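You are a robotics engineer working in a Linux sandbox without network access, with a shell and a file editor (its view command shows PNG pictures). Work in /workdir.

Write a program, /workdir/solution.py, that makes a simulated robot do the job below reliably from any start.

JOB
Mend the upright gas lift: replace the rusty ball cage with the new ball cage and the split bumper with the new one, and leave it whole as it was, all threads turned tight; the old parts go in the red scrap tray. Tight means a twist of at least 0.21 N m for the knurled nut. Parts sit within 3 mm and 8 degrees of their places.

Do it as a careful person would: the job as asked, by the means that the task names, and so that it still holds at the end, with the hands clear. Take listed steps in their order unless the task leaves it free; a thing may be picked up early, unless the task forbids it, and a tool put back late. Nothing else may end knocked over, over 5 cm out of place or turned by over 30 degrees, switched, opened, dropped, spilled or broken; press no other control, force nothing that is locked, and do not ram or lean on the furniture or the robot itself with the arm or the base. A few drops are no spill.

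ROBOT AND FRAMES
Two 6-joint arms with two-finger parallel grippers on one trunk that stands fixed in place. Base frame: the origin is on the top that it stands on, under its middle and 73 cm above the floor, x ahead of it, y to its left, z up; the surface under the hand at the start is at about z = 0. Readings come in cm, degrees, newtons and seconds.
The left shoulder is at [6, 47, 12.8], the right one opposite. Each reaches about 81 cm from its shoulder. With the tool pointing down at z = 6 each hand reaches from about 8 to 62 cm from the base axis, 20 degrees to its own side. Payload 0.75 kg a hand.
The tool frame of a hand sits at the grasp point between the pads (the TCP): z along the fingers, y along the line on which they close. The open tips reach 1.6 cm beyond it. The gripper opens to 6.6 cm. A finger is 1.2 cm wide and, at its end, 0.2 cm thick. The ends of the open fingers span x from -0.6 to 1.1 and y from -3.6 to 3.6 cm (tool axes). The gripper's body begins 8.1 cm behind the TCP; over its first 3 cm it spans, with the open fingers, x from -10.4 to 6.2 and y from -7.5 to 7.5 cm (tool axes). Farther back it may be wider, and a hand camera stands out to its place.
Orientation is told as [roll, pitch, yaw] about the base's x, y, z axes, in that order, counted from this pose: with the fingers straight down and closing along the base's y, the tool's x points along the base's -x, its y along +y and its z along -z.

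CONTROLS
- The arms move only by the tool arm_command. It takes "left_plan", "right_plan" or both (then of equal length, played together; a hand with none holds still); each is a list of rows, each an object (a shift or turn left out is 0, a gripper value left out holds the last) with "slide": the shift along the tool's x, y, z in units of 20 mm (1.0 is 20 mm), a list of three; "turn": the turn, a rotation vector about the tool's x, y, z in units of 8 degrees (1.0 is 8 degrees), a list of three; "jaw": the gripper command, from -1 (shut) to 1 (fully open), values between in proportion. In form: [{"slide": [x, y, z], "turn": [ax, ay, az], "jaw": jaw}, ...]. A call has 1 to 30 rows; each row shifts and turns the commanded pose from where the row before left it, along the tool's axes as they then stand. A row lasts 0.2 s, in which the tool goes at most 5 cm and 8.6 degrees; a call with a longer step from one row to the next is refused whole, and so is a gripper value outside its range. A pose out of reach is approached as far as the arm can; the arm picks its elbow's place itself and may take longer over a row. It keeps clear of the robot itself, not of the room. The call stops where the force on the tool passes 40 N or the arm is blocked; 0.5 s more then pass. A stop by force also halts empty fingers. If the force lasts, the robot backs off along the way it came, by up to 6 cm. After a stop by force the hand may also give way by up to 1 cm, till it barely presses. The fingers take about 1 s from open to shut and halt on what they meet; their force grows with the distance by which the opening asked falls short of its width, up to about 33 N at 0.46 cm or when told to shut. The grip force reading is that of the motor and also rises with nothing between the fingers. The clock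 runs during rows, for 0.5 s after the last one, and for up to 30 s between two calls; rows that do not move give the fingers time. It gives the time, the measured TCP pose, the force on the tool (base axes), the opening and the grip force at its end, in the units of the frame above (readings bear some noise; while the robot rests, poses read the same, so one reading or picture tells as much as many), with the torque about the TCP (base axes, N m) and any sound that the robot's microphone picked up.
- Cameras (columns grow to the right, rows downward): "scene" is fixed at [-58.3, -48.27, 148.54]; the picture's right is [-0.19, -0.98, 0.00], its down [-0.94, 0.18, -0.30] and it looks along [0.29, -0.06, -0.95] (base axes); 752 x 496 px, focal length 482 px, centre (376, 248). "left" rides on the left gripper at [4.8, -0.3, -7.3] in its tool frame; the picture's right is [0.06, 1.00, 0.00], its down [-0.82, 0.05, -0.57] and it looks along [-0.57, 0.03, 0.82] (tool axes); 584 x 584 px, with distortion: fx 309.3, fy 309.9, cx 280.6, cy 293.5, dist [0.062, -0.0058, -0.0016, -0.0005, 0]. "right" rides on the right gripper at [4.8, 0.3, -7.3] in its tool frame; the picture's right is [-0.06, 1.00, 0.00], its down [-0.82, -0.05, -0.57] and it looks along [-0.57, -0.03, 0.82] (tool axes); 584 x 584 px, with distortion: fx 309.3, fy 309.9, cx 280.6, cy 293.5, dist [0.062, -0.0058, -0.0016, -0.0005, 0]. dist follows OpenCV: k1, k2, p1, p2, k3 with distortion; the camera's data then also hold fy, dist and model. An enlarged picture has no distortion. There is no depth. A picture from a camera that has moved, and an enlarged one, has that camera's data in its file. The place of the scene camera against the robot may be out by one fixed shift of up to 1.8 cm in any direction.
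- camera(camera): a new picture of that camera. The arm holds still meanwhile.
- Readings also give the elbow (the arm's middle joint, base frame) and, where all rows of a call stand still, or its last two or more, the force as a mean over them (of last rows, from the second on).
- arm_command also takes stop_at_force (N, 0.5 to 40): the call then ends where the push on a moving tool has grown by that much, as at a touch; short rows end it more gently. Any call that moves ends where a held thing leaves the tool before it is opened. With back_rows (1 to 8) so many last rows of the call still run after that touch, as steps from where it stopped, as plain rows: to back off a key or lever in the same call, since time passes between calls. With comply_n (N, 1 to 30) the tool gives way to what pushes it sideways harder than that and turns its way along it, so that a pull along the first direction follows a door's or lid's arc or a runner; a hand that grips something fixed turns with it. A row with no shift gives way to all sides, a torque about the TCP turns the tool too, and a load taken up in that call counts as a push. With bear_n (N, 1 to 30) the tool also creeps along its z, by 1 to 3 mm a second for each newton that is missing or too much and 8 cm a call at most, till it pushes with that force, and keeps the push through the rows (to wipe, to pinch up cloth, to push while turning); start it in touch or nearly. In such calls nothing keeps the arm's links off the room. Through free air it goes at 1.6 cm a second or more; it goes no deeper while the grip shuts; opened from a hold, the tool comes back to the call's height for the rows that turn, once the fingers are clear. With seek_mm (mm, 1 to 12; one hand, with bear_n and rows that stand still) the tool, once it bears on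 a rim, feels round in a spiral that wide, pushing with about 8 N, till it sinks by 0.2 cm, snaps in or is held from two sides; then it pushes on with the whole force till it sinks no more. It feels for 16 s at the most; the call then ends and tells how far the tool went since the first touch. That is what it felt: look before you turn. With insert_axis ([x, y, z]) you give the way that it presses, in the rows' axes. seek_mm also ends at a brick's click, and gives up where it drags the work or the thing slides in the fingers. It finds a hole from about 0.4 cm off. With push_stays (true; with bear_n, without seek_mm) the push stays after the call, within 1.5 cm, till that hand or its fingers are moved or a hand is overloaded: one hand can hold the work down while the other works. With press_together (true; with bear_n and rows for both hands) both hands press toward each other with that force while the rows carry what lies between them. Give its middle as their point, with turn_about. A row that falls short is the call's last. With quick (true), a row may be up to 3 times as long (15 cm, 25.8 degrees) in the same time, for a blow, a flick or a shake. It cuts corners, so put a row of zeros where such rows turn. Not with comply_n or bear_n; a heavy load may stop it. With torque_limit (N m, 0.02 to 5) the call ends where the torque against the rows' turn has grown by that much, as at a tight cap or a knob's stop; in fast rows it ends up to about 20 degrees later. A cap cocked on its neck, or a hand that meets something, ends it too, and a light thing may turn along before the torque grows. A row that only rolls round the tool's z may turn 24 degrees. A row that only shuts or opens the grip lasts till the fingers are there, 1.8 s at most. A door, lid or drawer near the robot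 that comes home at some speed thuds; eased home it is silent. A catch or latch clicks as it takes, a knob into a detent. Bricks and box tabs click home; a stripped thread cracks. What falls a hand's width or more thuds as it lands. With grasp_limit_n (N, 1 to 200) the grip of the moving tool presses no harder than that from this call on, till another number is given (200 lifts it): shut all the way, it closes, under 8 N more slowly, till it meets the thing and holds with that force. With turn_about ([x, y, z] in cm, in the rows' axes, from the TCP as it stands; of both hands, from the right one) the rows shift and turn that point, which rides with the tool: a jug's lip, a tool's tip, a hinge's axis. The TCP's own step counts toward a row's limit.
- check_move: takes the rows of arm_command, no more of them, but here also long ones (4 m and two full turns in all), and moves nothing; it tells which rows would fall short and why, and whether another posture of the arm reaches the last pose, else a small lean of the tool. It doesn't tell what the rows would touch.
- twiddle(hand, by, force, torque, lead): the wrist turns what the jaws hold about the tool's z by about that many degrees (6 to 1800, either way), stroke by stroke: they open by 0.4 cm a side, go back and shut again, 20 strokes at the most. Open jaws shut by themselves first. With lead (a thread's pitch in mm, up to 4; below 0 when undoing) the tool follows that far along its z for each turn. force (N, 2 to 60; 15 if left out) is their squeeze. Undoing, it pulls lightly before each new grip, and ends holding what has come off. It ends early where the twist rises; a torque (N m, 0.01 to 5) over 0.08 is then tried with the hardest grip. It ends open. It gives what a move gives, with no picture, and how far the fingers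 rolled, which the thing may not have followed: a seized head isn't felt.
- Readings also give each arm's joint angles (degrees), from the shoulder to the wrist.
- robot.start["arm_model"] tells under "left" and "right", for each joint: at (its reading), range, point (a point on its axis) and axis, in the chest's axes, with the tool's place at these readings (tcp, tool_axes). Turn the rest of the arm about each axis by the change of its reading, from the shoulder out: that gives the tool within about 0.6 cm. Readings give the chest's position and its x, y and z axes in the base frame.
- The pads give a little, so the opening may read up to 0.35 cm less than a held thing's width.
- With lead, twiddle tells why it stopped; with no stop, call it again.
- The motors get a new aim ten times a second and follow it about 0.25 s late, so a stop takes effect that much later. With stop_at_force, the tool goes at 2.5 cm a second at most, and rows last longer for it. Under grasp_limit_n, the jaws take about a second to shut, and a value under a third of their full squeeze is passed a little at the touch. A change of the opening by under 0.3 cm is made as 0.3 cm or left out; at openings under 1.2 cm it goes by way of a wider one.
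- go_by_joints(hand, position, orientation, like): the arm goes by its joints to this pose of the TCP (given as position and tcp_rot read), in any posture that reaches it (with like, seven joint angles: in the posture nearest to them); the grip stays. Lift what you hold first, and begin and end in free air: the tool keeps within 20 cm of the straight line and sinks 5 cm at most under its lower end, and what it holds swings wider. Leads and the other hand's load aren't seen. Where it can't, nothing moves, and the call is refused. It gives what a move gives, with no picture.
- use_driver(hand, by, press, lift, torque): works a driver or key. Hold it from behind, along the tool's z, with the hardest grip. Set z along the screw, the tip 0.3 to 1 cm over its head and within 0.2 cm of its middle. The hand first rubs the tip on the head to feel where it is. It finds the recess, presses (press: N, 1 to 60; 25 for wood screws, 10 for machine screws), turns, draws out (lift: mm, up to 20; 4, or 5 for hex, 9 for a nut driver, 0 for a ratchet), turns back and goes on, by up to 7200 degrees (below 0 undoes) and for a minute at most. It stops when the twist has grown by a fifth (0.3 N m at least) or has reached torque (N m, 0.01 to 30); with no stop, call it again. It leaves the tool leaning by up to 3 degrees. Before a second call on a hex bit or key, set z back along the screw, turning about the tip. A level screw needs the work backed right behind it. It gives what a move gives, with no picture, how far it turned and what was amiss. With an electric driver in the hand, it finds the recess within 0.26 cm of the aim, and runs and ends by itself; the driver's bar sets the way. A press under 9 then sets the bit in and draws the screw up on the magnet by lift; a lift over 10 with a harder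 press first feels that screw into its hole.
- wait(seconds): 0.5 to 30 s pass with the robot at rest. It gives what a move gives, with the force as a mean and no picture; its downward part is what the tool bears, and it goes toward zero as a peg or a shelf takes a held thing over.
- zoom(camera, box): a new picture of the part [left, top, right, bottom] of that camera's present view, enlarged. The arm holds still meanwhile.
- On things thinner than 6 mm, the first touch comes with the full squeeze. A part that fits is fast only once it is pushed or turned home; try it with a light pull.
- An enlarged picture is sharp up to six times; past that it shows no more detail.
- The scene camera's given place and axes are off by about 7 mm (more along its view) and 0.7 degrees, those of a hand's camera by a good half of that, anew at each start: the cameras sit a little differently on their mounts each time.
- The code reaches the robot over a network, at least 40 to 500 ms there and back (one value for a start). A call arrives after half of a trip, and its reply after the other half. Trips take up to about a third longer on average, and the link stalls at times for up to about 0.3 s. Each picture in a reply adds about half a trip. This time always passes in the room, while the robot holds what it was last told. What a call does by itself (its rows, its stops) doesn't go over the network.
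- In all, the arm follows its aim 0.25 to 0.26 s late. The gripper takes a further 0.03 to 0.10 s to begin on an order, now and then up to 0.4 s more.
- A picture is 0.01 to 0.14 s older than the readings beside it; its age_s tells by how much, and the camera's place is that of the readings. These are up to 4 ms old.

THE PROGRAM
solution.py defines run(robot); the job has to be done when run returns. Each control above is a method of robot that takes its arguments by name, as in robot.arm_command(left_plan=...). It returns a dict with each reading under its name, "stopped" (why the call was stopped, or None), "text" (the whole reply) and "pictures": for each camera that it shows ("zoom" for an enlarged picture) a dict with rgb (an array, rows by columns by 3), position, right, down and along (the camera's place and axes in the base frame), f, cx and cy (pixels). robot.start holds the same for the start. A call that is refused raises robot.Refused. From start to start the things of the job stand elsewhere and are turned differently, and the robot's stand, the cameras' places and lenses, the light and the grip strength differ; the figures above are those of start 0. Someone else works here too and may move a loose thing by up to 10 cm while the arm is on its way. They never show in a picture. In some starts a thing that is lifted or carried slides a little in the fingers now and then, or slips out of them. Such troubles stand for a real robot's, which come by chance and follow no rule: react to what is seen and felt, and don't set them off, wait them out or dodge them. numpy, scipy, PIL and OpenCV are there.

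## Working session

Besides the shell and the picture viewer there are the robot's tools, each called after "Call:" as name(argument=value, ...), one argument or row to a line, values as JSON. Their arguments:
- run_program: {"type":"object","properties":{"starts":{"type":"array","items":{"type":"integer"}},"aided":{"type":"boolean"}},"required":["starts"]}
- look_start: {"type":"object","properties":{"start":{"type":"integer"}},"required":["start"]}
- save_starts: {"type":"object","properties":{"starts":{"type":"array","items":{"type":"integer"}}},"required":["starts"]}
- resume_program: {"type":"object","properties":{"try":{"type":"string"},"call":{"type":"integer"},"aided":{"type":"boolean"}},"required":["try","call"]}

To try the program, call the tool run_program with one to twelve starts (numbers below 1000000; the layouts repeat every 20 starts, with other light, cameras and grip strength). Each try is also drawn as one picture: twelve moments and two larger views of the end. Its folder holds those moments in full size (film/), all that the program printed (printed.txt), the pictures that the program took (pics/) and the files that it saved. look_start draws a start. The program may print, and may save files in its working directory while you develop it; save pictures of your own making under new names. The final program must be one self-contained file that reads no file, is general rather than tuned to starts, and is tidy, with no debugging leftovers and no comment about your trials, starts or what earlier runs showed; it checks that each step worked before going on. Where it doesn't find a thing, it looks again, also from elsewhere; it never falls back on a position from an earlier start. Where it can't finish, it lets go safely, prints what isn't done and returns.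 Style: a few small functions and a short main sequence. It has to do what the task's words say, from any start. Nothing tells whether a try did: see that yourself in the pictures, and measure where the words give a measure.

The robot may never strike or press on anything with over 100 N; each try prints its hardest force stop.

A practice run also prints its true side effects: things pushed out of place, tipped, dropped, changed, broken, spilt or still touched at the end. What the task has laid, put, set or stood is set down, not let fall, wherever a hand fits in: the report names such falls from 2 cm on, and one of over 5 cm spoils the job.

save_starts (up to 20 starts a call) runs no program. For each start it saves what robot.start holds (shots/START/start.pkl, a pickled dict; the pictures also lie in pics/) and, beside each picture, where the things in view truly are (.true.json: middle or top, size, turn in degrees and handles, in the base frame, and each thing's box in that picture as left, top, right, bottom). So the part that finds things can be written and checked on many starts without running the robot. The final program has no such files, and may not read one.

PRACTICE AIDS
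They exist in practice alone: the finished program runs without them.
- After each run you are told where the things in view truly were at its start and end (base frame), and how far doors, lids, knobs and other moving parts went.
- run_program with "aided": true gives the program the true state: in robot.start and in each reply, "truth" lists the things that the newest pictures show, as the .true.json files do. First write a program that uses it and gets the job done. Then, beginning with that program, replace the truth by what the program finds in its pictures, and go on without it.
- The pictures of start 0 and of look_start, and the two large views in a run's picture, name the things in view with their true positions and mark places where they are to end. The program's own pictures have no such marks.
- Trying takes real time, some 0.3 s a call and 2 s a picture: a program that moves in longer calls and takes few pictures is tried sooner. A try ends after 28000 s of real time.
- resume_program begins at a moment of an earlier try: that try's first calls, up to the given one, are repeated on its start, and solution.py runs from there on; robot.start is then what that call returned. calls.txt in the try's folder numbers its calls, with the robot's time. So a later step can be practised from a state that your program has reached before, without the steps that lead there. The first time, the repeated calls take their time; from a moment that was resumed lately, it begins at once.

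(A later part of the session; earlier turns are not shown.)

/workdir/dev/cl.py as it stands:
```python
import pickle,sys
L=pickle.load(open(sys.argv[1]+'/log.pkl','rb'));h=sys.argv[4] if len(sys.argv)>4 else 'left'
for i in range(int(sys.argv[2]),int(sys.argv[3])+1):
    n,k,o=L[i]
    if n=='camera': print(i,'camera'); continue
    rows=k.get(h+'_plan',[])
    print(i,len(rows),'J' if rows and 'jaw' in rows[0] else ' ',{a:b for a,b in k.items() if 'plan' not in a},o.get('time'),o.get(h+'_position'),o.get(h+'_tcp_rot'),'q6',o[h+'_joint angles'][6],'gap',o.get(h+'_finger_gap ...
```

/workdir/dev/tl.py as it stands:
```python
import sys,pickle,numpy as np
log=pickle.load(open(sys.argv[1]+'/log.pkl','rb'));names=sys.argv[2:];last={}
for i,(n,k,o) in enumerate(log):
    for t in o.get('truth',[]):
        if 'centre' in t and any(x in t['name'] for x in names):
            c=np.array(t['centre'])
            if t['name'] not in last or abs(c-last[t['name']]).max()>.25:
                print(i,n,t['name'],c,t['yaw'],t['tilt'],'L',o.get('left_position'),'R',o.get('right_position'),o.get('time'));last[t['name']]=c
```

View /workdir/runs/029_start211/film.png

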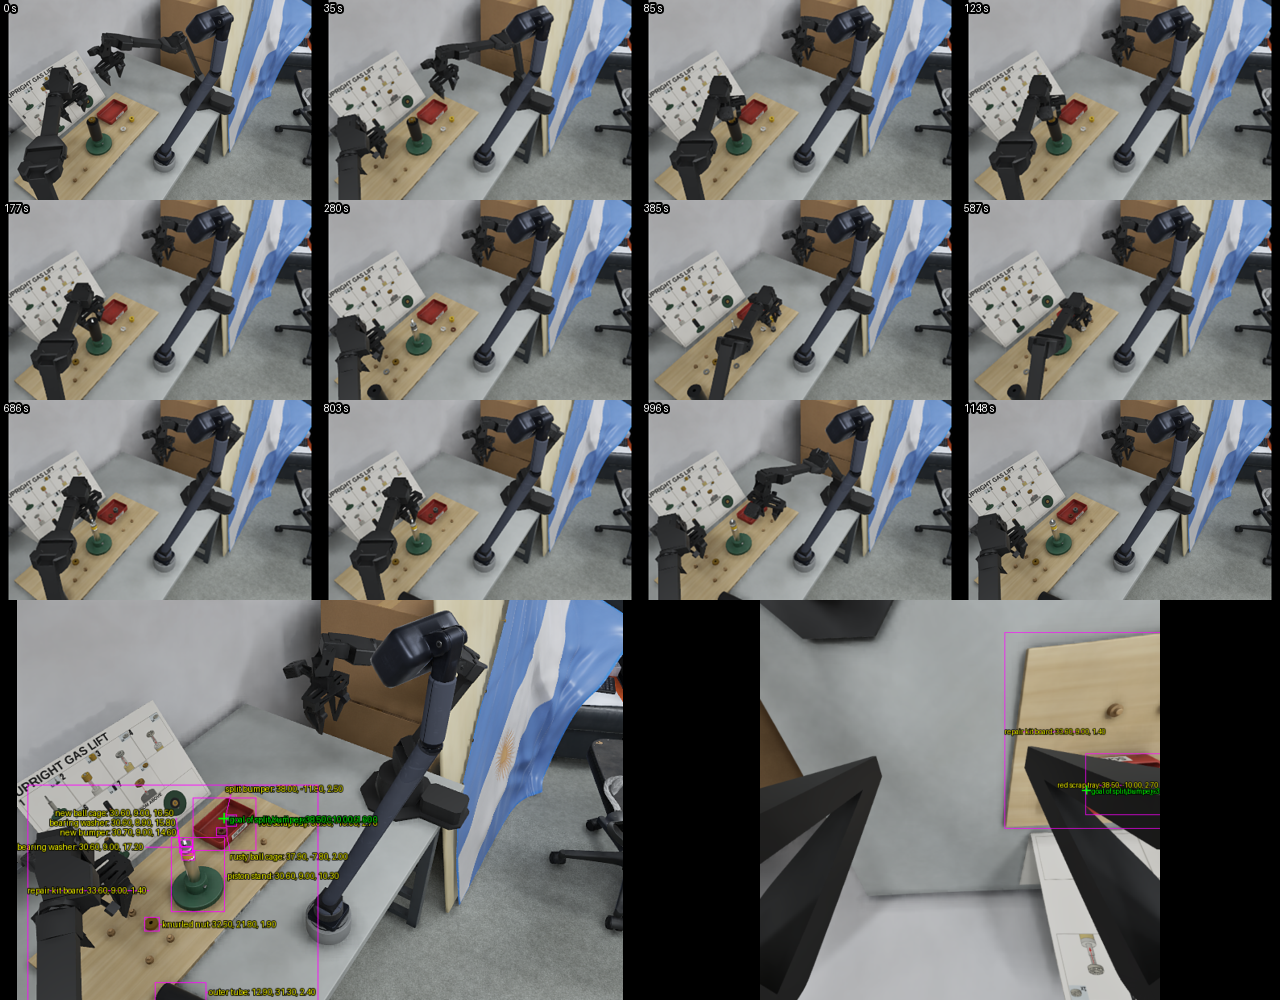

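```bash
cd /workdir && sed -n '/STEP put_on the upper/,/STEP put_on the outer/p' runs/029_start211/out.txt | cut -c1-150 | head -70; python3 dev/cl.py runs/029_start211 496 545 | cut -c1-135; python3 dev/tl.py runs/029_start211 washer | tail -5
```

```text
STEP put_on the upper washer
   spotted? the upper washer [32.99 26.94 1.21] 0.92 tone [-0.36 0.12 0.25] dist 14
   spotted? the upper washer [32.98 26.94 1.19] 0.88 tone [-0.35 0.12 0.25] dist 12
shut the upper washer #473 t635 l [33.26 26.71 2.9 ] [ -0.3 0.5 -39.9] gap 2.44 F [0.7, -1.6, 0.9] Mz 0.07
      truth [([32.6, 27.2, 1.5], -50.0, 0)] stand [([30.5, 9.0, 10.3], -90.0, 0)]
      off [ 0.05 -0.04 0.01]
   held the upper washer [0.32 0.01 1.69] lean [ 0.32 -0.47] 1.00 1 0
   held the upper washer [0.32 0.01 1.69] lean [ 0.33 -0.47] 0.97 1 0
   stand [30.83 8.69 1.05] 0.75
   held the upper washer [0.32 0.01 1.69] lean [ 0.21 -0.47] 0.96 1 0
   stand [30.82 8.68 1.08] 0.84
   held the upper washer [0.32 0.01 1.69] lean [ 0.18 -0.47] 0.96 1 0
   stand [30.79 8.67 1.1 ] 0.78
lined up 1 #489 t653 l [31.18 8.67 21.17] [-0.6 -0.3 0.2] gap 2.44 F [1.1, -1.0, -0.4] Mz -0.04
      truth [([30.5, 9.0, 15.8], -90.0, 0), ([30.6, 9.0, 19.8], -10.0, 1)] stand [([30.5, 9.0, 10.3], -90.0, 0)]
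     lower 17.94 [0. 0.] [ 0.02 -0.14 0.19] [1.0, -1.6, 4.2]
     lower 17.50 [0. 0.] [ 0.01 -0.14 0.37] [2.6, -4.2, 4.1]
   held the upper washer [0.32 0.01 1.69] lean [ 0.28 -0.47] 0.95 1 0
      truth [([30.5, 9.0, 15.8], -90.0, 0), ([30.5, 8.8, 19.3], -10.0, 1)] stand [([30.5, 9.0, 10.3], -90.0, 0)]
     lower 17.27 [0. 0.] [ 0.01 -0.16 0.14] [-0.2, -1.0, 4.3]
     lower 16.69 [0. 0.] [ 0.06 -0.15 0.17] [5.9, -8.6, 7.9]
     lower 16.10 [0. 0.] [ 0.06 -0.13 0.76] [4.3, -7.6, 10.6]
     lower 16.10 [0. 0.] [ 0.01 -0.04 0.64] [4.3, -5.7, 11.3]
     lower 16.10 [0.1 0. ] [-0.01 -0.03 0.07] [0.0, -0.6, 4.9]
   held the upper washer [0.38 0.01 1.75] lean [-8.9 -0.47] 0.58 1 0
   held the upper washer [0.61 0.02 1.55] lean [-0.81 -0.48] 0.61 9 0
      truth [([30.5, 9.0, 15.8], -90.0, 0), ([30.5, 9.0, 17.6], -20.0, 13)] stand [([30.5, 9.0, 10.3], -90.0, 0)]
     lower 15.75 [0. 0.] [-0.18 -0.03 0.51] [-0.7, 0.1, 9.4]
   unsettled [ 0.05 0.06 -0.06]
     lower 15.75 [0. 0.] [-0.16 -0.02 0.47] [5.4, -9.0, 6.6]
   unsettled [0.1 0.06 0.02]
     lower 15.75 [0.1 0. ] [-0.19 -0.03 0.47] [6.0, -8.7, 5.8]
     lower 15.75 [0. 0.1] [-0.1 -0.05 0.46] [4.4, -9.1, 9.8]
   unsettled [-0.01 0.06 0.02]
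     lower 15.75 [-0.1 0. ] [-0. -0.02 0.43] [5.3, -10.6, 5.9]
     lower 15.75 [ 0. -0.1] [-0.09 0.06 0.42] [5.0, -8.1, 7.7]
      truth [([30.6, 9.0, 15.8], -90.0, 0), ([30.6, 9.0, 17.7], -22.0, 11)] stand [([30.6, 9.0, 10.3], -90.0, 0)]
SETBACK #589 the upper washer sticks on the rod
STEP put_on the upper washer
   held the upper washer [ 0.64 -0.01 1.51] lean [ 0.09 -0.48] 0.48 1 0
   held the upper washer [0.47 0. 1.63] lean [-10.53 -0.48] 0.97 10 0
   stand [30.94 8.63 1.03] 0.73
SETBACK #592 the upper washer has slid in the fingers
STEP put_on the upper washer
   held the upper washer [0.48 0.01 1.6 ] lean [-10.89 -0.49] 0.98 1 0
down the upper washer #599 t767 l [33.28 26.79 2.99] [ -4.5 -10.7 -40.1] gap 2.32 F [-2.3, 3.0, 11.8] Mz 0.06
      truth [([32.7, 27.2, 1.6], -62.0, 1)] stand [([30.6, 9.0, 10.3], -90.0, 0)]
   spotted? the upper washer [33.14 26.87 1.2 ] 0.92 tone [-0.35 0.12 0.25] dist 14
   spotted? the upper washer [33.12 26.86 1.21] 0.80 tone [-0.47 0.12 0.25] dist 12
shut the upper washer #610 t779 l [33.44 26.67 2.86] [ 0.1 0.2 -39.5] gap 2.32 F [1.1, -0.6, 0.3] Mz -0.10
      truth [([32.8, 27.2, 1.5], -62.0, 0)] stand [([30.6, 9.0, 10.3], -90.0, 0)]
      off [ 0.09 0. -0.05]
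   held the upper washer [0.36 0.01 1.65] lean [0.14 0.01] 0.99 1 0
   held the upper washer [0.35 0. 1.66] lean [0.16 0.01] 0.99 1 0
   stand [30.93 8.64 1.04] 0.76
   held the upper washer [0.36 0.01 1.65] lean [0.04 0.01] 0.97 1 0
   stand [30.93 8.67 1.08] 0.84
   held the upper washer [0.36 0. 1.65] lean [-0.17 0.01] 0.99 1 0
   stand [30.93 8.62 1.1 ] 0.84
lined up 1 #626 t797 l [31.3 8.65 21.05] [ 0.2 0.2 -0.3] gap 2.32 F [-1.6, 1.7, -2.1] Mz 0.11
      truth [([30.6, 9.0, 15.8], -90.0, 0), ([30.7, 9.0, 19.7], -22.0, 0)] stand [([30.6, 9.0, 10.3], -90.0, 0)]
     lower 17.91 [0. 0.] [0.02 0.02 0.16] [8.9, -12.0, 4.3]
     lower 17.50 [0. 0.] [0.11 0.05 0.06] [2.9, -4.5, 3.2]
   held the upper washer [0.35 0.01 1.67] lean [0.21 0.01] 0.96 1 0
      truth [([30.6, 9.0, 15.8], -90.0, 0), ([30.8, 9.0, 19.0], -22.0, 1)] stand [([30.6, 9.0, 10.3], -90.0, 0)]
     lower 17.06 [0. 0.] [0.11 0.04 0.31] [2.2, -2.8, 3.8]
     lower 16.58 [0. 0.] [0. 0.02 0.08] [5.8, -10.5, 4.2]
     lower 16.10 [0. 0.] [-0.03 0.04 0.09] [4.4, -6.7, 3.0]
   held the upper washer [0.37 0.01 1.64] lean [-0.15 0.01] 0.90 1 0
      truth [([30.6, 9.0, 15.8], -90.0, 0), ([30.6, 9.0, 17.6], -22.0, 0)] stand [([30.6, 9.0, 10.3], -90.0, 0)]
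496 2   {} 659.5 [31.27, 9.47, 19.97] [1.8, -0.4, 1.0] q6 57.5 gap 2.44 F [-5.9, 11.1, -4.2] M [-0.08, -0.09, 0.01] [([32.5, 21.8, 1.9]
497 2   {} 660.5 [31.22, 9.54, 19.96] [1.9, -0.3, 1.0] q6 57.5 gap 2.44 F [1.3, -3.3, 0.6] M [-0.14, -0.06, -0.07] [([32.5, 21.8, 1.9],
498 2   {} 661.5 [31.22, 9.54, 19.97] [1.9, -0.3, 1.0] q6 57.5 gap 2.44 F [-2.5, 3.9, -1.6] M [0.01, 0.07, -0.06] [([32.5, 21.8, 1.9], 
499 2   {} 662.5 [31.23, 9.52, 19.91] [2.0, -0.3, 1.0] q6 57.5 gap 2.44 F [-5.0, 5.4, -0.4] M [-0.06, -0.01, -0.08] [([32.5, 21.8, 1.9]
500 2   {} 663.5 [31.19, 9.59, 19.92] [2.2, -0.1, 1.0] q6 57.5 gap 2.44 F [-5.7, 7.9, -5.8] M [-0.12, -0.06, 0.03] [([32.5, 21.8, 1.9],
501 2   {} 664.5 [31.39, 9.43, 20.03] [1.8, -0.4, 1.1] q6 57.5 gap 2.44 F [-5.9, 8.5, -2.0] M [0.13, 0.02, -0.05] [([32.5, 21.8, 1.9], 
502 2   {} 665.5 [31.36, 9.53, 19.86] [2.1, -0.2, 1.1] q6 57.5 gap 2.44 F [8.7, -11.9, 2.5] M [-0.13, -0.03, -0.09] [([32.5, 21.8, 1.9]
503 2   {} 666.5 [31.26, 9.47, 19.85] [2.1, -0.2, 1.0] q6 57.5 gap 2.44 F [5.1, -6.6, 1.4] M [-0.08, -0.06, -0.08] [([32.5, 21.8, 1.9],
504 2   {} 667.5 [31.36, 9.53, 19.93] [1.9, -0.3, 1.2] q6 57.5 gap 2.44 F [5.6, -9.2, 1.9] M [0.06, 0.09, -0.03] [([32.5, 21.8, 1.9], -
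505 2   {} 668.5 [31.24, 9.53, 19.91] [2.0, -0.2, 1.0] q6 57.5 gap 2.44 F [3.7, -5.9, 3.2] M [0.0, 0.01, 0.04] [([32.5, 21.8, 1.9], -52
506 2   {} 669.5 [31.22, 9.55, 19.91] [2.1, -0.2, 1.0] q6 57.5 gap 2.44 F [-0.3, 1.7, -1.8] M [-0.03, -0.02, -0.04] [([32.5, 21.8, 1.9]
507 2   {} 670.5 [31.29, 9.49, 19.46] [1.5, -0.6, 1.0] q6 57.5 gap 2.44 F [4.3, -5.7, 11.3] M [0.22, 0.22, -0.01] [([32.5, 21.8, 1.9], 
508 2   {} 671.5 [31.38, 9.58, 19.71] [2.0, -0.3, 1.1] q6 57.4 gap 2.44 F [-7.9, 10.7, -5.1] M [-0.11, -0.14, 0.08] [([32.5, 21.8, 1.9]
509 2   {} 672.5 [31.4, 9.57, 19.85] [1.9, -0.4, 1.0] q6 57.4 gap 2.44 F [0.1, 0.4, -1.3] M [0.01, 0.04, 0.08] [([32.5, 21.8, 1.9], -52
510 2   {} 673.6 [31.4, 9.56, 19.85] [1.9, -0.4, 0.8] q6 57.2 gap 2.44 F [2.7, -4.1, 1.1] M [-0.04, -0.03, 0.08] [([32.5, 21.8, 1.9], -
511 2   {} 674.6 [31.36, 9.5, 18.9] [2.0, -0.2, 1.0] q6 57.4 gap 2.34 F [0.0, -0.6, 4.9] M [0.16, 0.05, -0.1] [([32.5, 21.8, 1.9], -52.
512 camera
513 2   {} 675.8 [31.36, 9.49, 18.85] [1.8, -0.4, 0.7] q6 57.1 gap 2.32 F [-0.7, 0.1, 9.4] M [0.2, 0.05, 0.09] [([32.5, 21.8, 1.9], -52
514 2   {} 676.8 [31.38, 9.46, 18.86] [2.5, 0.1, 0.7] q6 57.1 gap 2.32 F [-8.9, 12.4, -7.2] M [-0.05, -0.16, 0.03] [([32.5, 21.8, 1.9],
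515 2   {} 677.8 [31.39, 9.48, 18.95] [2.4, 0.1, 0.7] q6 57.1 gap 2.32 F [-2.7, 1.7, -5.5] M [-0.06, -0.1, 0.03] [([32.5, 21.8, 1.9], -
516 2   {} 678.8 [31.44, 9.46, 19.23] [2.3, 0.1, 0.8] q6 57.1 gap 2.32 F [-2.2, 1.6, -4.5] M [0.07, -0.06, 0.01] [([32.5, 21.8, 1.9], -
517 2   {} 679.8 [31.45, 9.46, 19.24] [2.2, 0.2, 0.9] q6 57.1 gap 2.32 F [1.7, -5.8, 4.6] M [0.27, 0.14, 0.05] [([32.5, 21.8, 1.9], -52
518 2   {} 680.8 [31.45, 9.46, 19.22] [2.2, 0.3, 0.9] q6 57.1 gap 2.32 F [-2.3, 1.0, 3.2] M [0.18, 0.04, 0.05] [([32.5, 21.8, 1.9], -52
519 2   {} 681.8 [31.45, 9.46, 19.21] [2.2, 0.3, 0.9] q6 57.1 gap 2.32 F [-3.1, 1.6, -0.3] M [-0.15, 0.08, -0.05] [([32.5, 21.8, 1.9], 
520 2   {} 682.8 [31.46, 9.46, 19.21] [2.2, 0.3, 0.9] q6 57.1 gap 2.32 F [-2.5, 2.1, 0.2] M [-0.02, 0.08, -0.01] [([32.5, 21.8, 1.9], -
521 2   {} 683.8 [31.46, 9.47, 19.21] [2.2, 0.3, 0.9] q6 57.1 gap 2.32 F [-2.7, 1.1, -0.1] M [-0.01, 0.15, 0.01] [([32.5, 21.8, 1.9], -
522 2   {} 684.8 [31.47, 9.47, 19.21] [2.2, 0.2, 0.9] q6 57.1 gap 2.32 F [-3.2, 1.3, -1.3] M [0.1, 0.14, 0.05] [([32.5, 21.8, 1.9], -52
523 2   {} 685.8 [31.47, 9.47, 19.21] [2.2, 0.2, 1.0] q6 57.1 gap 2.32 F [-1.5, -1.8, 0.6] M [0.05, 0.15, -0.12] [([32.5, 21.8, 1.9], -
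524 2   {} 686.8 [31.47, 9.47, 19.21] [2.2, 0.2, 1.0] q6 57.1 gap 2.32 F [-4.0, 4.4, -2.4] M [0.01, 0.11, -0.1] [([32.5, 21.8, 1.9], -5
525 2   {} 687.8 [31.47, 9.47, 19.21] [2.2, 0.2, 1.0] q6 57.1 gap 2.32 F [1.0, -3.6, 2.1] M [0.09, 0.22, -0.06] [([32.5, 21.8, 1.9], -5
526 2   {} 688.8 [31.47, 9.47, 19.21] [2.2, 0.2, 1.0] q6 57.1 gap 2.32 F [0.2, -3.7, 1.8] M [0.15, 0.25, -0.06] [([32.5, 21.8, 1.9], -5
527 2   {} 689.8 [31.47, 9.47, 19.21] [2.2, 0.2, 1.0] q6 57.1 gap 2.32 F [0.5, -3.5, 1.5] M [0.15, 0.21, -0.06] [([32.5, 21.8, 1.9], -5
528 2   {} 690.8 [31.48, 9.46, 19.21] [2.2, 0.2, 1.0] q6 57.2 gap 2.32 F [-0.8, -1.9, -1.1] M [0.01, 0.12, -0.05] [([32.5, 21.8, 1.9], 
529 2   {} 691.8 [31.38, 9.5, 18.81] [1.6, -0.4, 0.8] q6 57.1 gap 2.32 F [5.4, -9.0, 6.6] M [0.09, 0.19, -0.07] [([32.5, 21.8, 1.9], -5
530 2   {} 692.9 [31.39, 9.47, 18.84] [2.3, 0.1, 0.8] q6 57.2 gap 2.32 F [-8.9, 10.1, -8.0] M [-0.1, -0.15, 0.02] [([32.5, 21.8, 1.9], 
531 2   {} 693.9 [31.41, 9.45, 18.97] [2.3, 0.1, 0.8] q6 57.1 gap 2.32 F [-1.0, -2.4, -3.7] M [0.09, 0.16, -0.08] [([32.5, 21.8, 1.9], 
532 2   {} 694.9 [31.42, 9.45, 18.97] [2.3, 0.1, 0.8] q6 57.1 gap 2.32 F [-2.0, 1.2, -1.8] M [0.06, 0.14, 0.03] [([32.5, 21.8, 1.9], -5
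533 2   {} 695.9 [31.42, 9.44, 18.98] [2.3, 0.1, 0.8] q6 57.1 gap 2.32 F [-6.5, 5.2, -5.4] M [-0.01, 0.08, 0.04] [([32.5, 21.8, 1.9], -
534 2   {} 696.9 [31.46, 9.45, 19.07] [2.3, 0.0, 0.8] q6 57.1 gap 2.32 F [-6.7, 5.4, -5.5] M [-0.11, 0.03, 0.05] [([32.5, 21.8, 1.9], -
535 2   {} 697.9 [31.46, 9.45, 19.07] [2.2, 0.0, 0.8] q6 57.1 gap 2.32 F [-6.6, 5.2, -4.9] M [-0.1, 0.07, -0.05] [([32.5, 21.8, 1.9], -
536 2   {} 698.9 [31.48, 9.46, 19.18] [2.2, 0.0, 0.9] q6 57.1 gap 2.32 F [-7.2, 6.2, -5.6] M [-0.14, 0.01, 0.04] [([32.5, 21.8, 1.9], -
537 2   {} 699.9 [31.49, 9.47, 19.19] [2.0, 0.3, 1.0] q6 57.2 gap 2.32 F [-5.2, 2.9, 1.5] M [0.18, 0.01, 0.12] [([32.5, 21.8, 1.9], -52
538 2   {} 700.9 [31.49, 9.47, 19.19] [2.0, 0.3, 1.0] q6 57.2 gap 2.32 F [-5.5, 2.1, 0.9] M [0.14, 0.15, 0.07] [([32.5, 21.8, 1.9], -52
539 2   {} 701.9 [31.49, 9.47, 19.19] [2.0, 0.3, 1.0] q6 57.2 gap 2.32 F [-4.4, -0.2, 3.5] M [0.19, 0.12, 0.1] [([32.5, 21.8, 1.9], -52
540 2   {} 702.9 [31.52, 9.47, 19.19] [2.0, 0.3, 1.1] q6 57.2 gap 2.32 F [-4.3, 0.1, 2.6] M [0.12, 0.05, 0.14] [([32.5, 21.8, 1.9], -52
541 2   {} 703.9 [31.52, 9.47, 19.19] [2.0, 0.3, 1.1] q6 57.1 gap 2.32 F [-4.8, 1.4, 2.5] M [0.17, 0.18, 0.08] [([32.5, 21.8, 1.9], -52
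542 2   {} 704.9 [31.52, 9.46, 19.13] [2.0, 0.4, 1.0] q6 57.0 gap 2.32 F [-10.0, 7.8, -1.3] M [-0.06, -0.07, -0.06] [([32.5, 21.8, 1.9]
543 2   {} 705.8 [31.53, 9.46, 19.09] [2.1, 0.4, 1.0] q6 57.0 gap 2.32 F [-2.4, -4.4, 1.6] M [0.18, 0.11, -0.02] [([32.5, 21.8, 1.9], -
544 2   {} 706.9 [31.53, 9.46, 19.09] [2.0, 0.5, 1.0] q6 57.0 gap 2.32 F [-1.4, -4.4, 2.1] M [0.11, 0.05, 0.0] [([32.5, 21.8, 1.9], -52
545 2   {} 707.8 [31.44, 9.49, 18.81] [1.6, -0.1, 0.8] q6 57.0 gap 2.32 F [6.0, -8.7, 5.8] M [0.14, 0.17, -0.14] [([32.5, 21.8, 1.9], -
823 camera bearing washer [30.6  9.  17.2] -22.0 0 L None R None None
824 arm_command bearing washer [30.6  8.9 15.8] -90.0 0 L [21.91, 34.74, 27.32] R [27.64, -8.25, 24.11] 1131.6
824 arm_command bearing washer [30.6  9.  17.2] -22.0 0 L [21.91, 34.74, 27.32] R [27.64, -8.25, 24.11] 1131.6
825 arm_command bearing washer [30.6  8.9 15.8] -90.0 0 L [21.91, 34.74, 27.32] R [27.55, -8.25, 24.11] 1132.6
825 arm_command bearing washer [30.6  9.  17.2] -22.0 0 L [21.91, 34.74, 27.32] R [27.55, -8.25, 24.11] 1132.6
```

```bash
cd /workdir && ls && wc -l src/*.py && cat src/a_head.py src/f_job.py
```

```text
__pycache__
a1.py
build.sh
dev
final_023.py
m.png
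m2.png
m_scene.png
mont.py
pics
runs
shots
solution.py
src
src_023
src_ctx5_begin
start0
t002.png
t003.png
t004.png
t005.png
   68 src/a_head.py
  166 src/b_vision.py
  101 src/c_find.py
  229 src/d_arm.py
  227 src/e_bench.py
  423 src/f_job.py
   94 src/z_debug.py
 1308 total
"""Mends the upright gas lift: swaps its split bumper and rusty ball cage for the new ones.

All places are measured by fitting the edges of simple models to the hand cameras' pictures.
Lengths are in cm, angles in degrees. A part's place is the middle of its underside.
"""
from contextlib import suppress

import cv2
import numpy as np
from scipy.optimize import least_squares
from scipy.spatial.transform import Rotation

UP = np.array([0.0, 0.0, 1.0])
LEVEL = np.eye(3)
TOOL_DOWN = np.diag([-1.0, 1.0, -1.0])
RIM = np.array([[np.cos(angle), np.sin(angle), 0] for angle in np.radians(np.arange(0, 360, 5))])
WORKSPACE = (0, 62), (-55, 60)
JOINTS = [0, 1, 3, 4, 5, 6]
TIP = 1.6  # from the tool point to the fingertips
PAD = 0.3  # from the tool point to the middle of the pads
OPEN = 6.6
WRIST = 20.0  # from the wrist to the tool point
REACH = 59.0  # from the shoulder to the wrist
STROKE = 165  # the last joint turns this far to either side

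# Shapes are stacks of drums: (radius, bottom, top, rounding, bore).
STAND = [(6, 0.1, 1.6, 0.2, 0), (2.6, 1.4, 4.75, 0.2, 0), (1.4, 4.75, 12.35, 0, 0), (0.5, 12.5, 16.7, 0, 0), (0.4, 16.8, 18.1, 0, 0)]
WASHER = [(1.3, 0, 0.6, 0, 0.55)]
CAGE = [(1.3, 0.12, 0.68, 0, 0.55)]
BUMPER = [(1.25, 0, 1.8, 0, 0.55)]
TUBE = [(2.5, 0, 10.8, 0, 0.55)]
NUT = [(1.48, 0.4, 1.3, 0, 0.43)]
ROD_TIP = 18.2
SHOULDER = 16.8  # of the rod, where the nut seats
THREAD_START = 17.45  # the nut's height on the thread's first turn
HANDOVER = -9, -14  # where the arms pass parts to each other: ahead of the stand, and toward the fitting arm
TIGHT = 0.33  # N m, beyond what the wrist's own friction reads


class Setback(Exception):
    """A step that went wrong and may be tried again."""


def spin(vector):
    return Rotation.from_rotvec(vector, degrees=True).as_matrix()


def turn_between(start, end):
    return Rotation.from_matrix(end @ start.T).as_rotvec(degrees=True)


def attitude(roll=0.0, pitch=0.0, yaw=0.0):
    return Rotation.from_euler("xyz", [roll, pitch, yaw], degrees=True).as_matrix() @ TOOL_DOWN


def righting(axis):
    """The least turn that makes this axis point up."""
    return Rotation.align_vectors([UP], [axis])[0].as_matrix()


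def bearing(vector):
    return np.degrees(np.arctan2(vector[1], vector[0]))


def level_distance(a, b):
    return np.linalg.norm(a[..., :2] - b[..., :2], axis=-1)


def shut_on(arm, part, place, axes, deeper=0):
    """Lowers the open fingers round the part at this place and shuts them."""
    target = part.grasp(place, axes)[0] - deeper * UP
    arm.move(target + 0.35 * UP, axes, step=0.8)
    for _ in range(2):
        arm.jaws(part.opening)
        arm.settle(target, 0.1, 0.07)
        arm.jaws(0, part.squeeze)
        S(arm, 'shut ' + part.name); T(part); P('      off', arm.place - target)  #D
        if abs(arm.place[2] - target[2]) < 0.22 * min(part.height, 2):
            break
    if not arm.grips(part):
        raise Setback("the fingers missed " + part.name)
    arm.take(part, place)


def let_go(arm, rise):
    """Opens the fingers and draws them up."""
    part, arm.part = arm.part, None
    arm.jaws(part.opening)
    arm.move(arm.within_reach(arm.place + rise * UP, arm.wanted), step=1.5)


def view_stand(bench):
    """Brings the fingers over the rod, measures the stand, and returns the picture."""
    arm = bench.fitter
    bench.use(arm)
    bench.travel(arm, bench.stand + [PAD, 0, ROD_TIP + TIP + 1.5], attitude())
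    view = arm.look()
    bench.check_stand(view)
    return view


def lift_off(bench, part):
    """Takes the topmost part off the rod. If the next one comes with it, both go back."""
    arm = bench.fitter
    arm.jaws(part.opening)
    if not bench.on_top(view_stand(bench), part):
        raise Setback(part.name + " is not on top of the stack")
    shut_on(arm, part, bench.stand + part.seat * UP, attitude())
    bench.loose.append(bench.stack.pop())
    arm.lift(bench.stand[2] + ROD_TIP + 1.5, step=0.6)
    view = look_beside(bench)
    if part.radius < 2 and bench.stack and not bench.on_top(view, bench.stack[-1]):
        thread_on(bench, part.seat, below=part.seat - bench.stack[-1].seat)
        let_go(arm, ROD_TIP + 1.5 - part.seat)
        part.grip += 0.08
        raise Setback(part.name + " did not come off alone")


def pick_up(bench, arm, part, axes):
    """Picks up a loose part, looking at it twice on the way down."""
    bench.use(arm)
    arm.jaws(part.opening)
    for height, span in ((4, 1.5), (1.2, 0.3)):
        over = arm.within_reach(part.grasp(part.place, axes)[0] + (part.height - part.grip + height) * UP, axes)
        bench.travel(arm, over, axes) if height > 2 else arm.move(over)
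        view = arm.look()
        part.place = part.spotted(view, part.place, span)
        if part.place is None:
            bench.note(view)
            raise Setback(part.name + " is not where it was")
    place, part.place = part.place, None
    shut_on(arm, part, place, axes, deeper=0.18)
    arm.lift(place[2] + 4.5, step=1)


def set_down(bench, arm, spot, axes):
    """Stands the held part on a spot. If its lie in the fingers can't be seen, the hand feels its way down."""
    part, seen = arm.part, False
    bench.travel(arm, *arm.holding_at(spot + 4.5 * UP, axes))
    with suppress(Setback):
        arm.see_held(arm.look())
        seen = True
    for height in (0.8, 0, 0) if seen else np.linspace(4, 0, 9):
        if not arm.grips(part):
            raise Setback(part.name + " has left the fingers")
        target, axes = arm.holding_at(spot + height * UP, axes)
        if arm.place[2] > target[2] + 0.15:
            arm.move(target, axes, step=1.5 if height else 0.3, learn=seen and height > 0)
        if arm.place[2] > target[2] + 1:
            break
    S(arm, 'down ' + part.name); T(part)  #D
    if seen and arm.place[2] > target[2] + 0.55:
        raise Setback("something lies where " + part.name + " was to go")
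    part.place = spot
    let_go(arm, part.height - arm.hang() + 3)


def park(bench, arm, taker):
    """Sets the held part down on the bare board, where the taker can get it."""
    ahead, aside = arm.part.berth if arm is bench.fitter else HANDOVER
    set_down(bench, arm, *bench.free_spot(arm, bench.stand + [ahead, aside * bench.fitter.side, 0], taker))


def fetch(bench, arm, part):
    """Gets a loose part well into this arm's fingers; from an awkward place it is first brought to a better one."""
    for _ in range(6):
        bench.search()
        if arm.holds_well(part):
            return
        if bench.busy.part:
            park(bench, bench.busy, arm)
        ways = ((who, pose) for tilt in (0, -12, 12, -24, 24, -36, 36, -48, 48) for who in (arm, bench.other(arm))
                if (pose := bench.approach(who, part, part.place, tilt)))
        who, (_, axes) = next(ways, (None, (None, None)))
        if who is None:
            break
        pick_up(bench, who, part, axes)
    raise Setback(part.name + " cannot be picked up")


def take_off(bench, part):
    """Takes a part off the stand and parks it."""
    if part in bench.stack:
        (unscrew if part.shape is NUT else lift_off)(bench, part)
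    if bench.fitter.part:
        park(bench, bench.fitter, bench.helper if part.worn else bench.fitter)
    bench.search()


def lay_in_tray(bench, part):
    """Lays a loose part in one end of the tray."""
    arm = bench.helper
    fetch(bench, arm, part)
    middle, along = bench.tray
    along = along * np.sign(along[1])
    spot = middle + (2 if part.shape is CAGE else -2) * along - 2.6 * UP
    bench.travel(arm, spot + [1, 0, 13], attitude())
    if not red_round(arm.look(), spot):
        bench.tray = None
        raise Setback("the scrap tray is not where it was")
    set_down(bench, arm, spot, attitude(yaw=bearing(along) - 90))


def scrap(bench, part):
    """Sees to it that a loose part lies in the tray."""
    arm = bench.helper
    bench.search()
    if part.place is None or not bench.in_tray(part.place):
        lay_in_tray(bench, part)
    bench.use(arm)
    bench.travel(arm, part.place + [0.5, 0, 7], attitude())
    view = arm.look()
    part.place = part.spotted(view, part.place, 0.8)
    if part.place is None or not red_round(view, part.place):
        part.place = bench.tray = None
        raise Setback(part.name + " is not in the scrap tray")


def look_beside(bench):
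    """Holds the part beside the rod's tip, measures both, and returns the picture."""
    arm = bench.fitter
    aside = (3.2 + arm.part.radius) * arm.side
    bench.travel(arm, *arm.holding_at(bench.stand + [0, aside, ROD_TIP + 1.5], attitude()))
    view = arm.look()
    arm.see_held(view)
    bench.check_stand(view)
    return view


def line_up(bench, below):
    """Brings the held part in line with the rod, this much more than just over its tip."""
    arm = bench.fitter
    arm.move(*arm.holding_at(bench.stand + (ROD_TIP + below + 0.7) * UP, attitude()), step=1)
    for looks in range(4):
        view = arm.look()
        arm.see_held(view)
        bench.see_stand(view)
        target, axes = arm.holding_at(bench.stand + (ROD_TIP + below + 0.25) * UP, attitude())
        if looks and level_distance(arm.place, target) < 0.12:
            break
        arm.move(target, axes)
        arm.settle(target, 0.06, 0.15)
    S(arm, 'lined up %d' % looks); T(arm.part)  #D


def slide_down(bench, end):
    """Slides the held part down the rod to this height in short steps. Where it catches, it is lifted and centred anew."""
    arm = bench.fitter
    start = arm.held_place()[2] - bench.stand[2]
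    for height in np.linspace(start, end, int(abs(start - end) / 0.7) + 2)[1:]:
        target = centred = arm.holding_at(bench.stand + height * UP, attitude())[0]
        for nudge in np.vstack([0 * UP, 0.1 * RIM[::18], 0 * UP]):
            arm.move(target, learn=False)
            P('     lower %.2f' % height, (target - centred)[:2], arm.place - target, arm.reply[arm.hand + '_contact_force'])  #D
            if arm.place[2] < target[2] + 0.4:
                break
            target = centred + nudge
            over = np.r_[target[:2], arm.place[2] + 0.3]
            arm.move(over, learn=False)
            arm.settle(over, 0.05, 0.15)
        else:
            T(arm.part)  #D
            raise Setback(arm.part.name + " sticks on the rod")


def thread_on(bench, seat, below=0):
    """Slides the held part onto the rod and down to this height, checking in stages that it stays put in the fingers."""
    arm, part = bench.fitter, bench.fitter.part
    line_up(bench, below)
    for stage in (ROD_TIP - 0.7 - part.hollow, SHOULDER - 0.7 - part.hollow, seat, seat):
        if arm.held_place()[2] - bench.stand[2] > seat + 0.25:
            slide_down(bench, max(stage, seat))
            arm.see_held(arm.look())
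            T(part)  #D
    if arm.held_place()[2] - bench.stand[2] > seat + 0.5:
        raise Setback(part.name + " does not go home")
    bench.loose.remove(part)
    bench.stack.append(part)


def bring_on(bench, part, seat):
    """Fetches a loose part and slides it down the rod to this height."""
    fetch(bench, bench.fitter, part)
    look_beside(bench)
    if not bench.fitter.holds_well(part):
        raise Setback(part.name + " has slid in the fingers")
    thread_on(bench, seat)


def put_on(bench, part):
    """Fits a loose part and sees that it sits."""
    if part not in bench.stack:
        bring_on(bench, part, part.seat + 0.05)
        let_go(bench.fitter, ROD_TIP + 1.5 - part.seat - part.grip)
    if not bench.on_top(view_stand(bench), part):
        bench.loose.append(bench.stack.pop())
        raise Setback(part.name + " does not sit in its place")


def see_nut(bench, nut):
    """Measures the stand's place and the nut's height on it."""
    view = bench.fitter.look()
    bench.see_stand(view, but=nut)
    rises = np.arange(-0.2, 1.5, 0.02)
    nut.seat = SHOULDER + rises[best_shift(view, solid(nut.shape), bench.stand + SHOULDER * UP, LEVEL, rises[:, None] * UP)]


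def grip_nut(bench, nut, angle, firm=False):
    """Takes the nut afresh with the last joint at this angle.
    It is held near the wrist's axis for long strokes, or firmly in the middle of the pads for short ones."""
    arm = bench.fitter
    arm.jaws(nut.opening)
    arm.roll(angle)
    see_nut(bench, nut)
    target = bench.stand + (nut.seat + nut.grip + TIP) * UP - (PAD if firm else PAD / 2) * arm.axes[:, 0]
    if arm.place[2] > target[2] + 0.6 or np.hypot(*arm.axes[:2, 2]) > 0.04:
        arm.move(target + 0.3 * UP, righting(-arm.axes[:, 2]) @ arm.axes, step=0.8)
    arm.settle(target, 0.12, 0.12)
    arm.jaws(0)
    S(arm, 'grip nut, rise %.2f firm %d' % (nut.seat - SHOULDER, firm)); T(nut); NUTX(bench, nut)  #D
    if not arm.grips(nut):
        raise Setback("the fingers missed " + nut.name)


def turn_nut(bench, nut, angle, step, **options):
    """Turns the gripped nut till the last joint is at this angle. Returns whether the turn was stopped."""
    arm = bench.fitter
    stopped = arm.roll(angle, step, **options)
    S(arm, '   turned %d' % angle); abs(angle) > 140 and NUTX(bench, nut)  #D
    if not arm.grips(nut) or level_distance(arm.place, bench.stand) > 0.8:
        raise Setback("the fingers slid off " + nut.name)
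    return bool(stopped)


def draw_nut(bench, nut):
    """Draws the nut up with a light grip. Returns whether it came."""
    arm = bench.fitter
    arm.take(nut, bench.stand + nut.seat * UP)
    arm.jaws(0, force=6)
    with suppress(Setback):
        arm.move(arm.place + 1.6 * UP, step=0.4, learn=False)
    arm.jaws(0)
    if arm.grips(nut):
        with suppress(Setback):
            arm.see_held(arm.look())
        if arm.holds_well(nut):
            bench.loose.append(bench.stack.pop())
            return True
    arm.part = None
    return False


def unscrew(bench, nut):
    """Breaks the nut loose, turns it off the rod stroke by stroke, and lifts it."""
    bench.fitter.jaws(nut.opening)
    view_stand(bench)
    grip_nut(bench, nut, 0, firm=True)
    turn_nut(bench, nut, 30, step=3)
    for _ in range(14):
        grip_nut(bench, nut, -STROKE)
        turn_nut(bench, nut, STROKE, step=20)
        if nut.seat > THREAD_START and draw_nut(bench, nut):
            return
    raise Setback("the nut does not come off")


def run_down(bench, nut, idle):
    """Turns the nut on by long strokes till it resists, noting what the twist reads while it runs free."""
    arm = bench.fitter
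    for _ in range(10):
        grip_nut(bench, nut, STROKE)
        for angle in np.linspace(STROKE, 20 - STROKE, 4)[1:]:
            if turn_nut(bench, nut, angle, step=6, torque_limit=0.14) or arm.twist > np.median(idle) + 0.13:
                return
            idle.append(arm.twist)
    raise Setback("the nut does not run down")


def tighten(bench, nut, idle):
    """Turns the nut on by short, firm strokes till it is tight. False if it runs free instead."""
    arm = bench.fitter
    for angle in (60, 40) * 6:
        grip_nut(bench, nut, angle, firm=True)
        for _ in range(10):
            turn_nut(bench, nut, arm.side * arm.aim[5] - 2.5, step=3)
            if arm.twist > idle + TIGHT:
                return True
        if arm.twist < idle + 0.07:
            break
    return False


def screw_on(bench, nut):
    """Sets the nut on the rod, runs it down, turns it tight, and sees that it sits."""
    arm, idle = bench.fitter, [0.15] * 3
    if nut in bench.stack:
        view_stand(bench)
    else:
        bring_on(bench, nut, THREAD_START)
        arm.part = None
        S(arm, 'nut set'); T(nut)  #D
        turn_nut(bench, nut, 20 - STROKE, step=10, torque_limit=0.2)
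    for _ in range(6):
        run_down(bench, nut, idle)
        if tighten(bench, nut, np.median(idle)):
            T(nut); P('TIGHT idle', np.median(idle))  #D
            arm.jaws(nut.opening)
            arm.move(arm.place + 2.5 * UP, step=1)
            see_nut(bench, nut)
            if nut.seat < SHOULDER + 0.35:
                return
            unscrew(bench, nut)
            break
    raise Setback("the nut does not turn tight on its seat")


def recover(bench):
    """After a setback: draws the busy hand up, and looks whether a part that it lost has slid down the rod."""
    arm = bench.busy
    part = arm.last_part
    if not (arm.part and arm.grips(part)):
        arm.part = None
        arm.jaws(min(OPEN, max(4, arm.gap + 1.4)))
    on_rod = level_distance(arm.place, bench.stand) < 2
    height = bench.stand[2] + ROD_TIP + TIP + 1.3 + arm.hang() if on_rod else arm.place[2] + 2
    arm.move(arm.within_reach(np.r_[arm.place[:2], height], arm.wanted), step=0.8)
    if part in bench.lost() and arm is bench.fitter and bench.on_top(view_stand(bench), part):
        bench.loose.remove(part)
        bench.stack.append(part)


def persist(bench, step, part):
    """Does a step, and tries it again after a setback."""
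    for left in range(5, -1, -1):
        try:
            P('STEP', step.__name__, part.name)  #D
            return step(bench, part)
        except Setback as why:
            P('SETBACK #%d' % REC.n, why)  #D
            if not left:
                raise
            with suppress(Setback):
                recover(bench)


def stand_clear(bench):
    """Sets down whatever is still held, and draws both hands aside."""
    if bench.busy:
        with suppress(Setback):
            recover(bench)
        with suppress(Setback):
            if bench.busy.part:
                park(bench, bench.busy, bench.busy)
        with suppress(Setback):
            bench.rest(bench.busy)


def get_ready(bench):
    """Finds the stand, calibrates both arms on it, and takes stock of the bench."""
    bench.find_stand()
    for arm in (bench.fitter, bench.helper):
        bench.calibrate(arm)
        bench.note(next(bench.views(arm)))
    bench.search()
    P([(p.name, p.place) for p in bench.loose], bench.tray); cv2.imwrite('dbg/bare.png', bench.bare.astype(np.uint8) * 255)  #D


def run(robot):
    old_bumper = Part("the split bumper", BUMPER, 0.7, 12.5, [-0.25, 0.09, 0.23], worn=True)
    new_bumper = Part("the new bumper", BUMPER, 0.7, 12.5, [-0.12, -0.03, -0.72])
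    lower_washer = Part("the lower washer", WASHER, 0.28, 14.3, [-0.3, 0.11, 0.24])
    old_cage = Part("the rusty ball cage", CAGE, 0.3, 14.9, [-0.6, -0.32, 0], worn=True)
    new_cage = Part("the new ball cage", CAGE, 0.2, 14.9, [0.28, 0.1, 0.24])
    upper_washer = Part("the upper washer", WASHER, 0.28, 15.7, [-0.3, 0.11, 0.24])
    tube = Part("the outer tube", TUBE, 7.4, 6.0, [-1.3, 0.11, 0.27])
    nut = Part("the knurled nut", NUT, 0.28, 16.8, [-1.15, -0.17, -0.76])
    bench = Bench(robot, [old_bumper, lower_washer, old_cage, upper_washer, tube, nut], [new_bumper, new_cage])
    steps = [(take_off, nut), (take_off, tube), (take_off, upper_washer), (take_off, old_cage), (scrap, old_cage),
             (take_off, lower_washer), (take_off, old_bumper), (scrap, old_bumper), (put_on, new_bumper),
             (put_on, lower_washer), (put_on, new_cage), (put_on, upper_washer), (put_on, tube), (screw_on, nut),
             (scrap, old_cage), (scrap, old_bumper)]
    try:
        get_ready(bench)
        while steps:
            persist(bench, *steps[0])
            steps.pop(0)
    except Exception as why:
        P('GAVE UP', traceback.format_exc())  #D
        print(f"Stopped, as {why}. Not done:", ", ".join(f"{step.__name__.replace('_', ' ')} {part.name}" for step, part in steps))
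    stand_clear(bench)
    P('END', 't%.0f' % bench.fitter.reply['time'], len(steps))  #D
```

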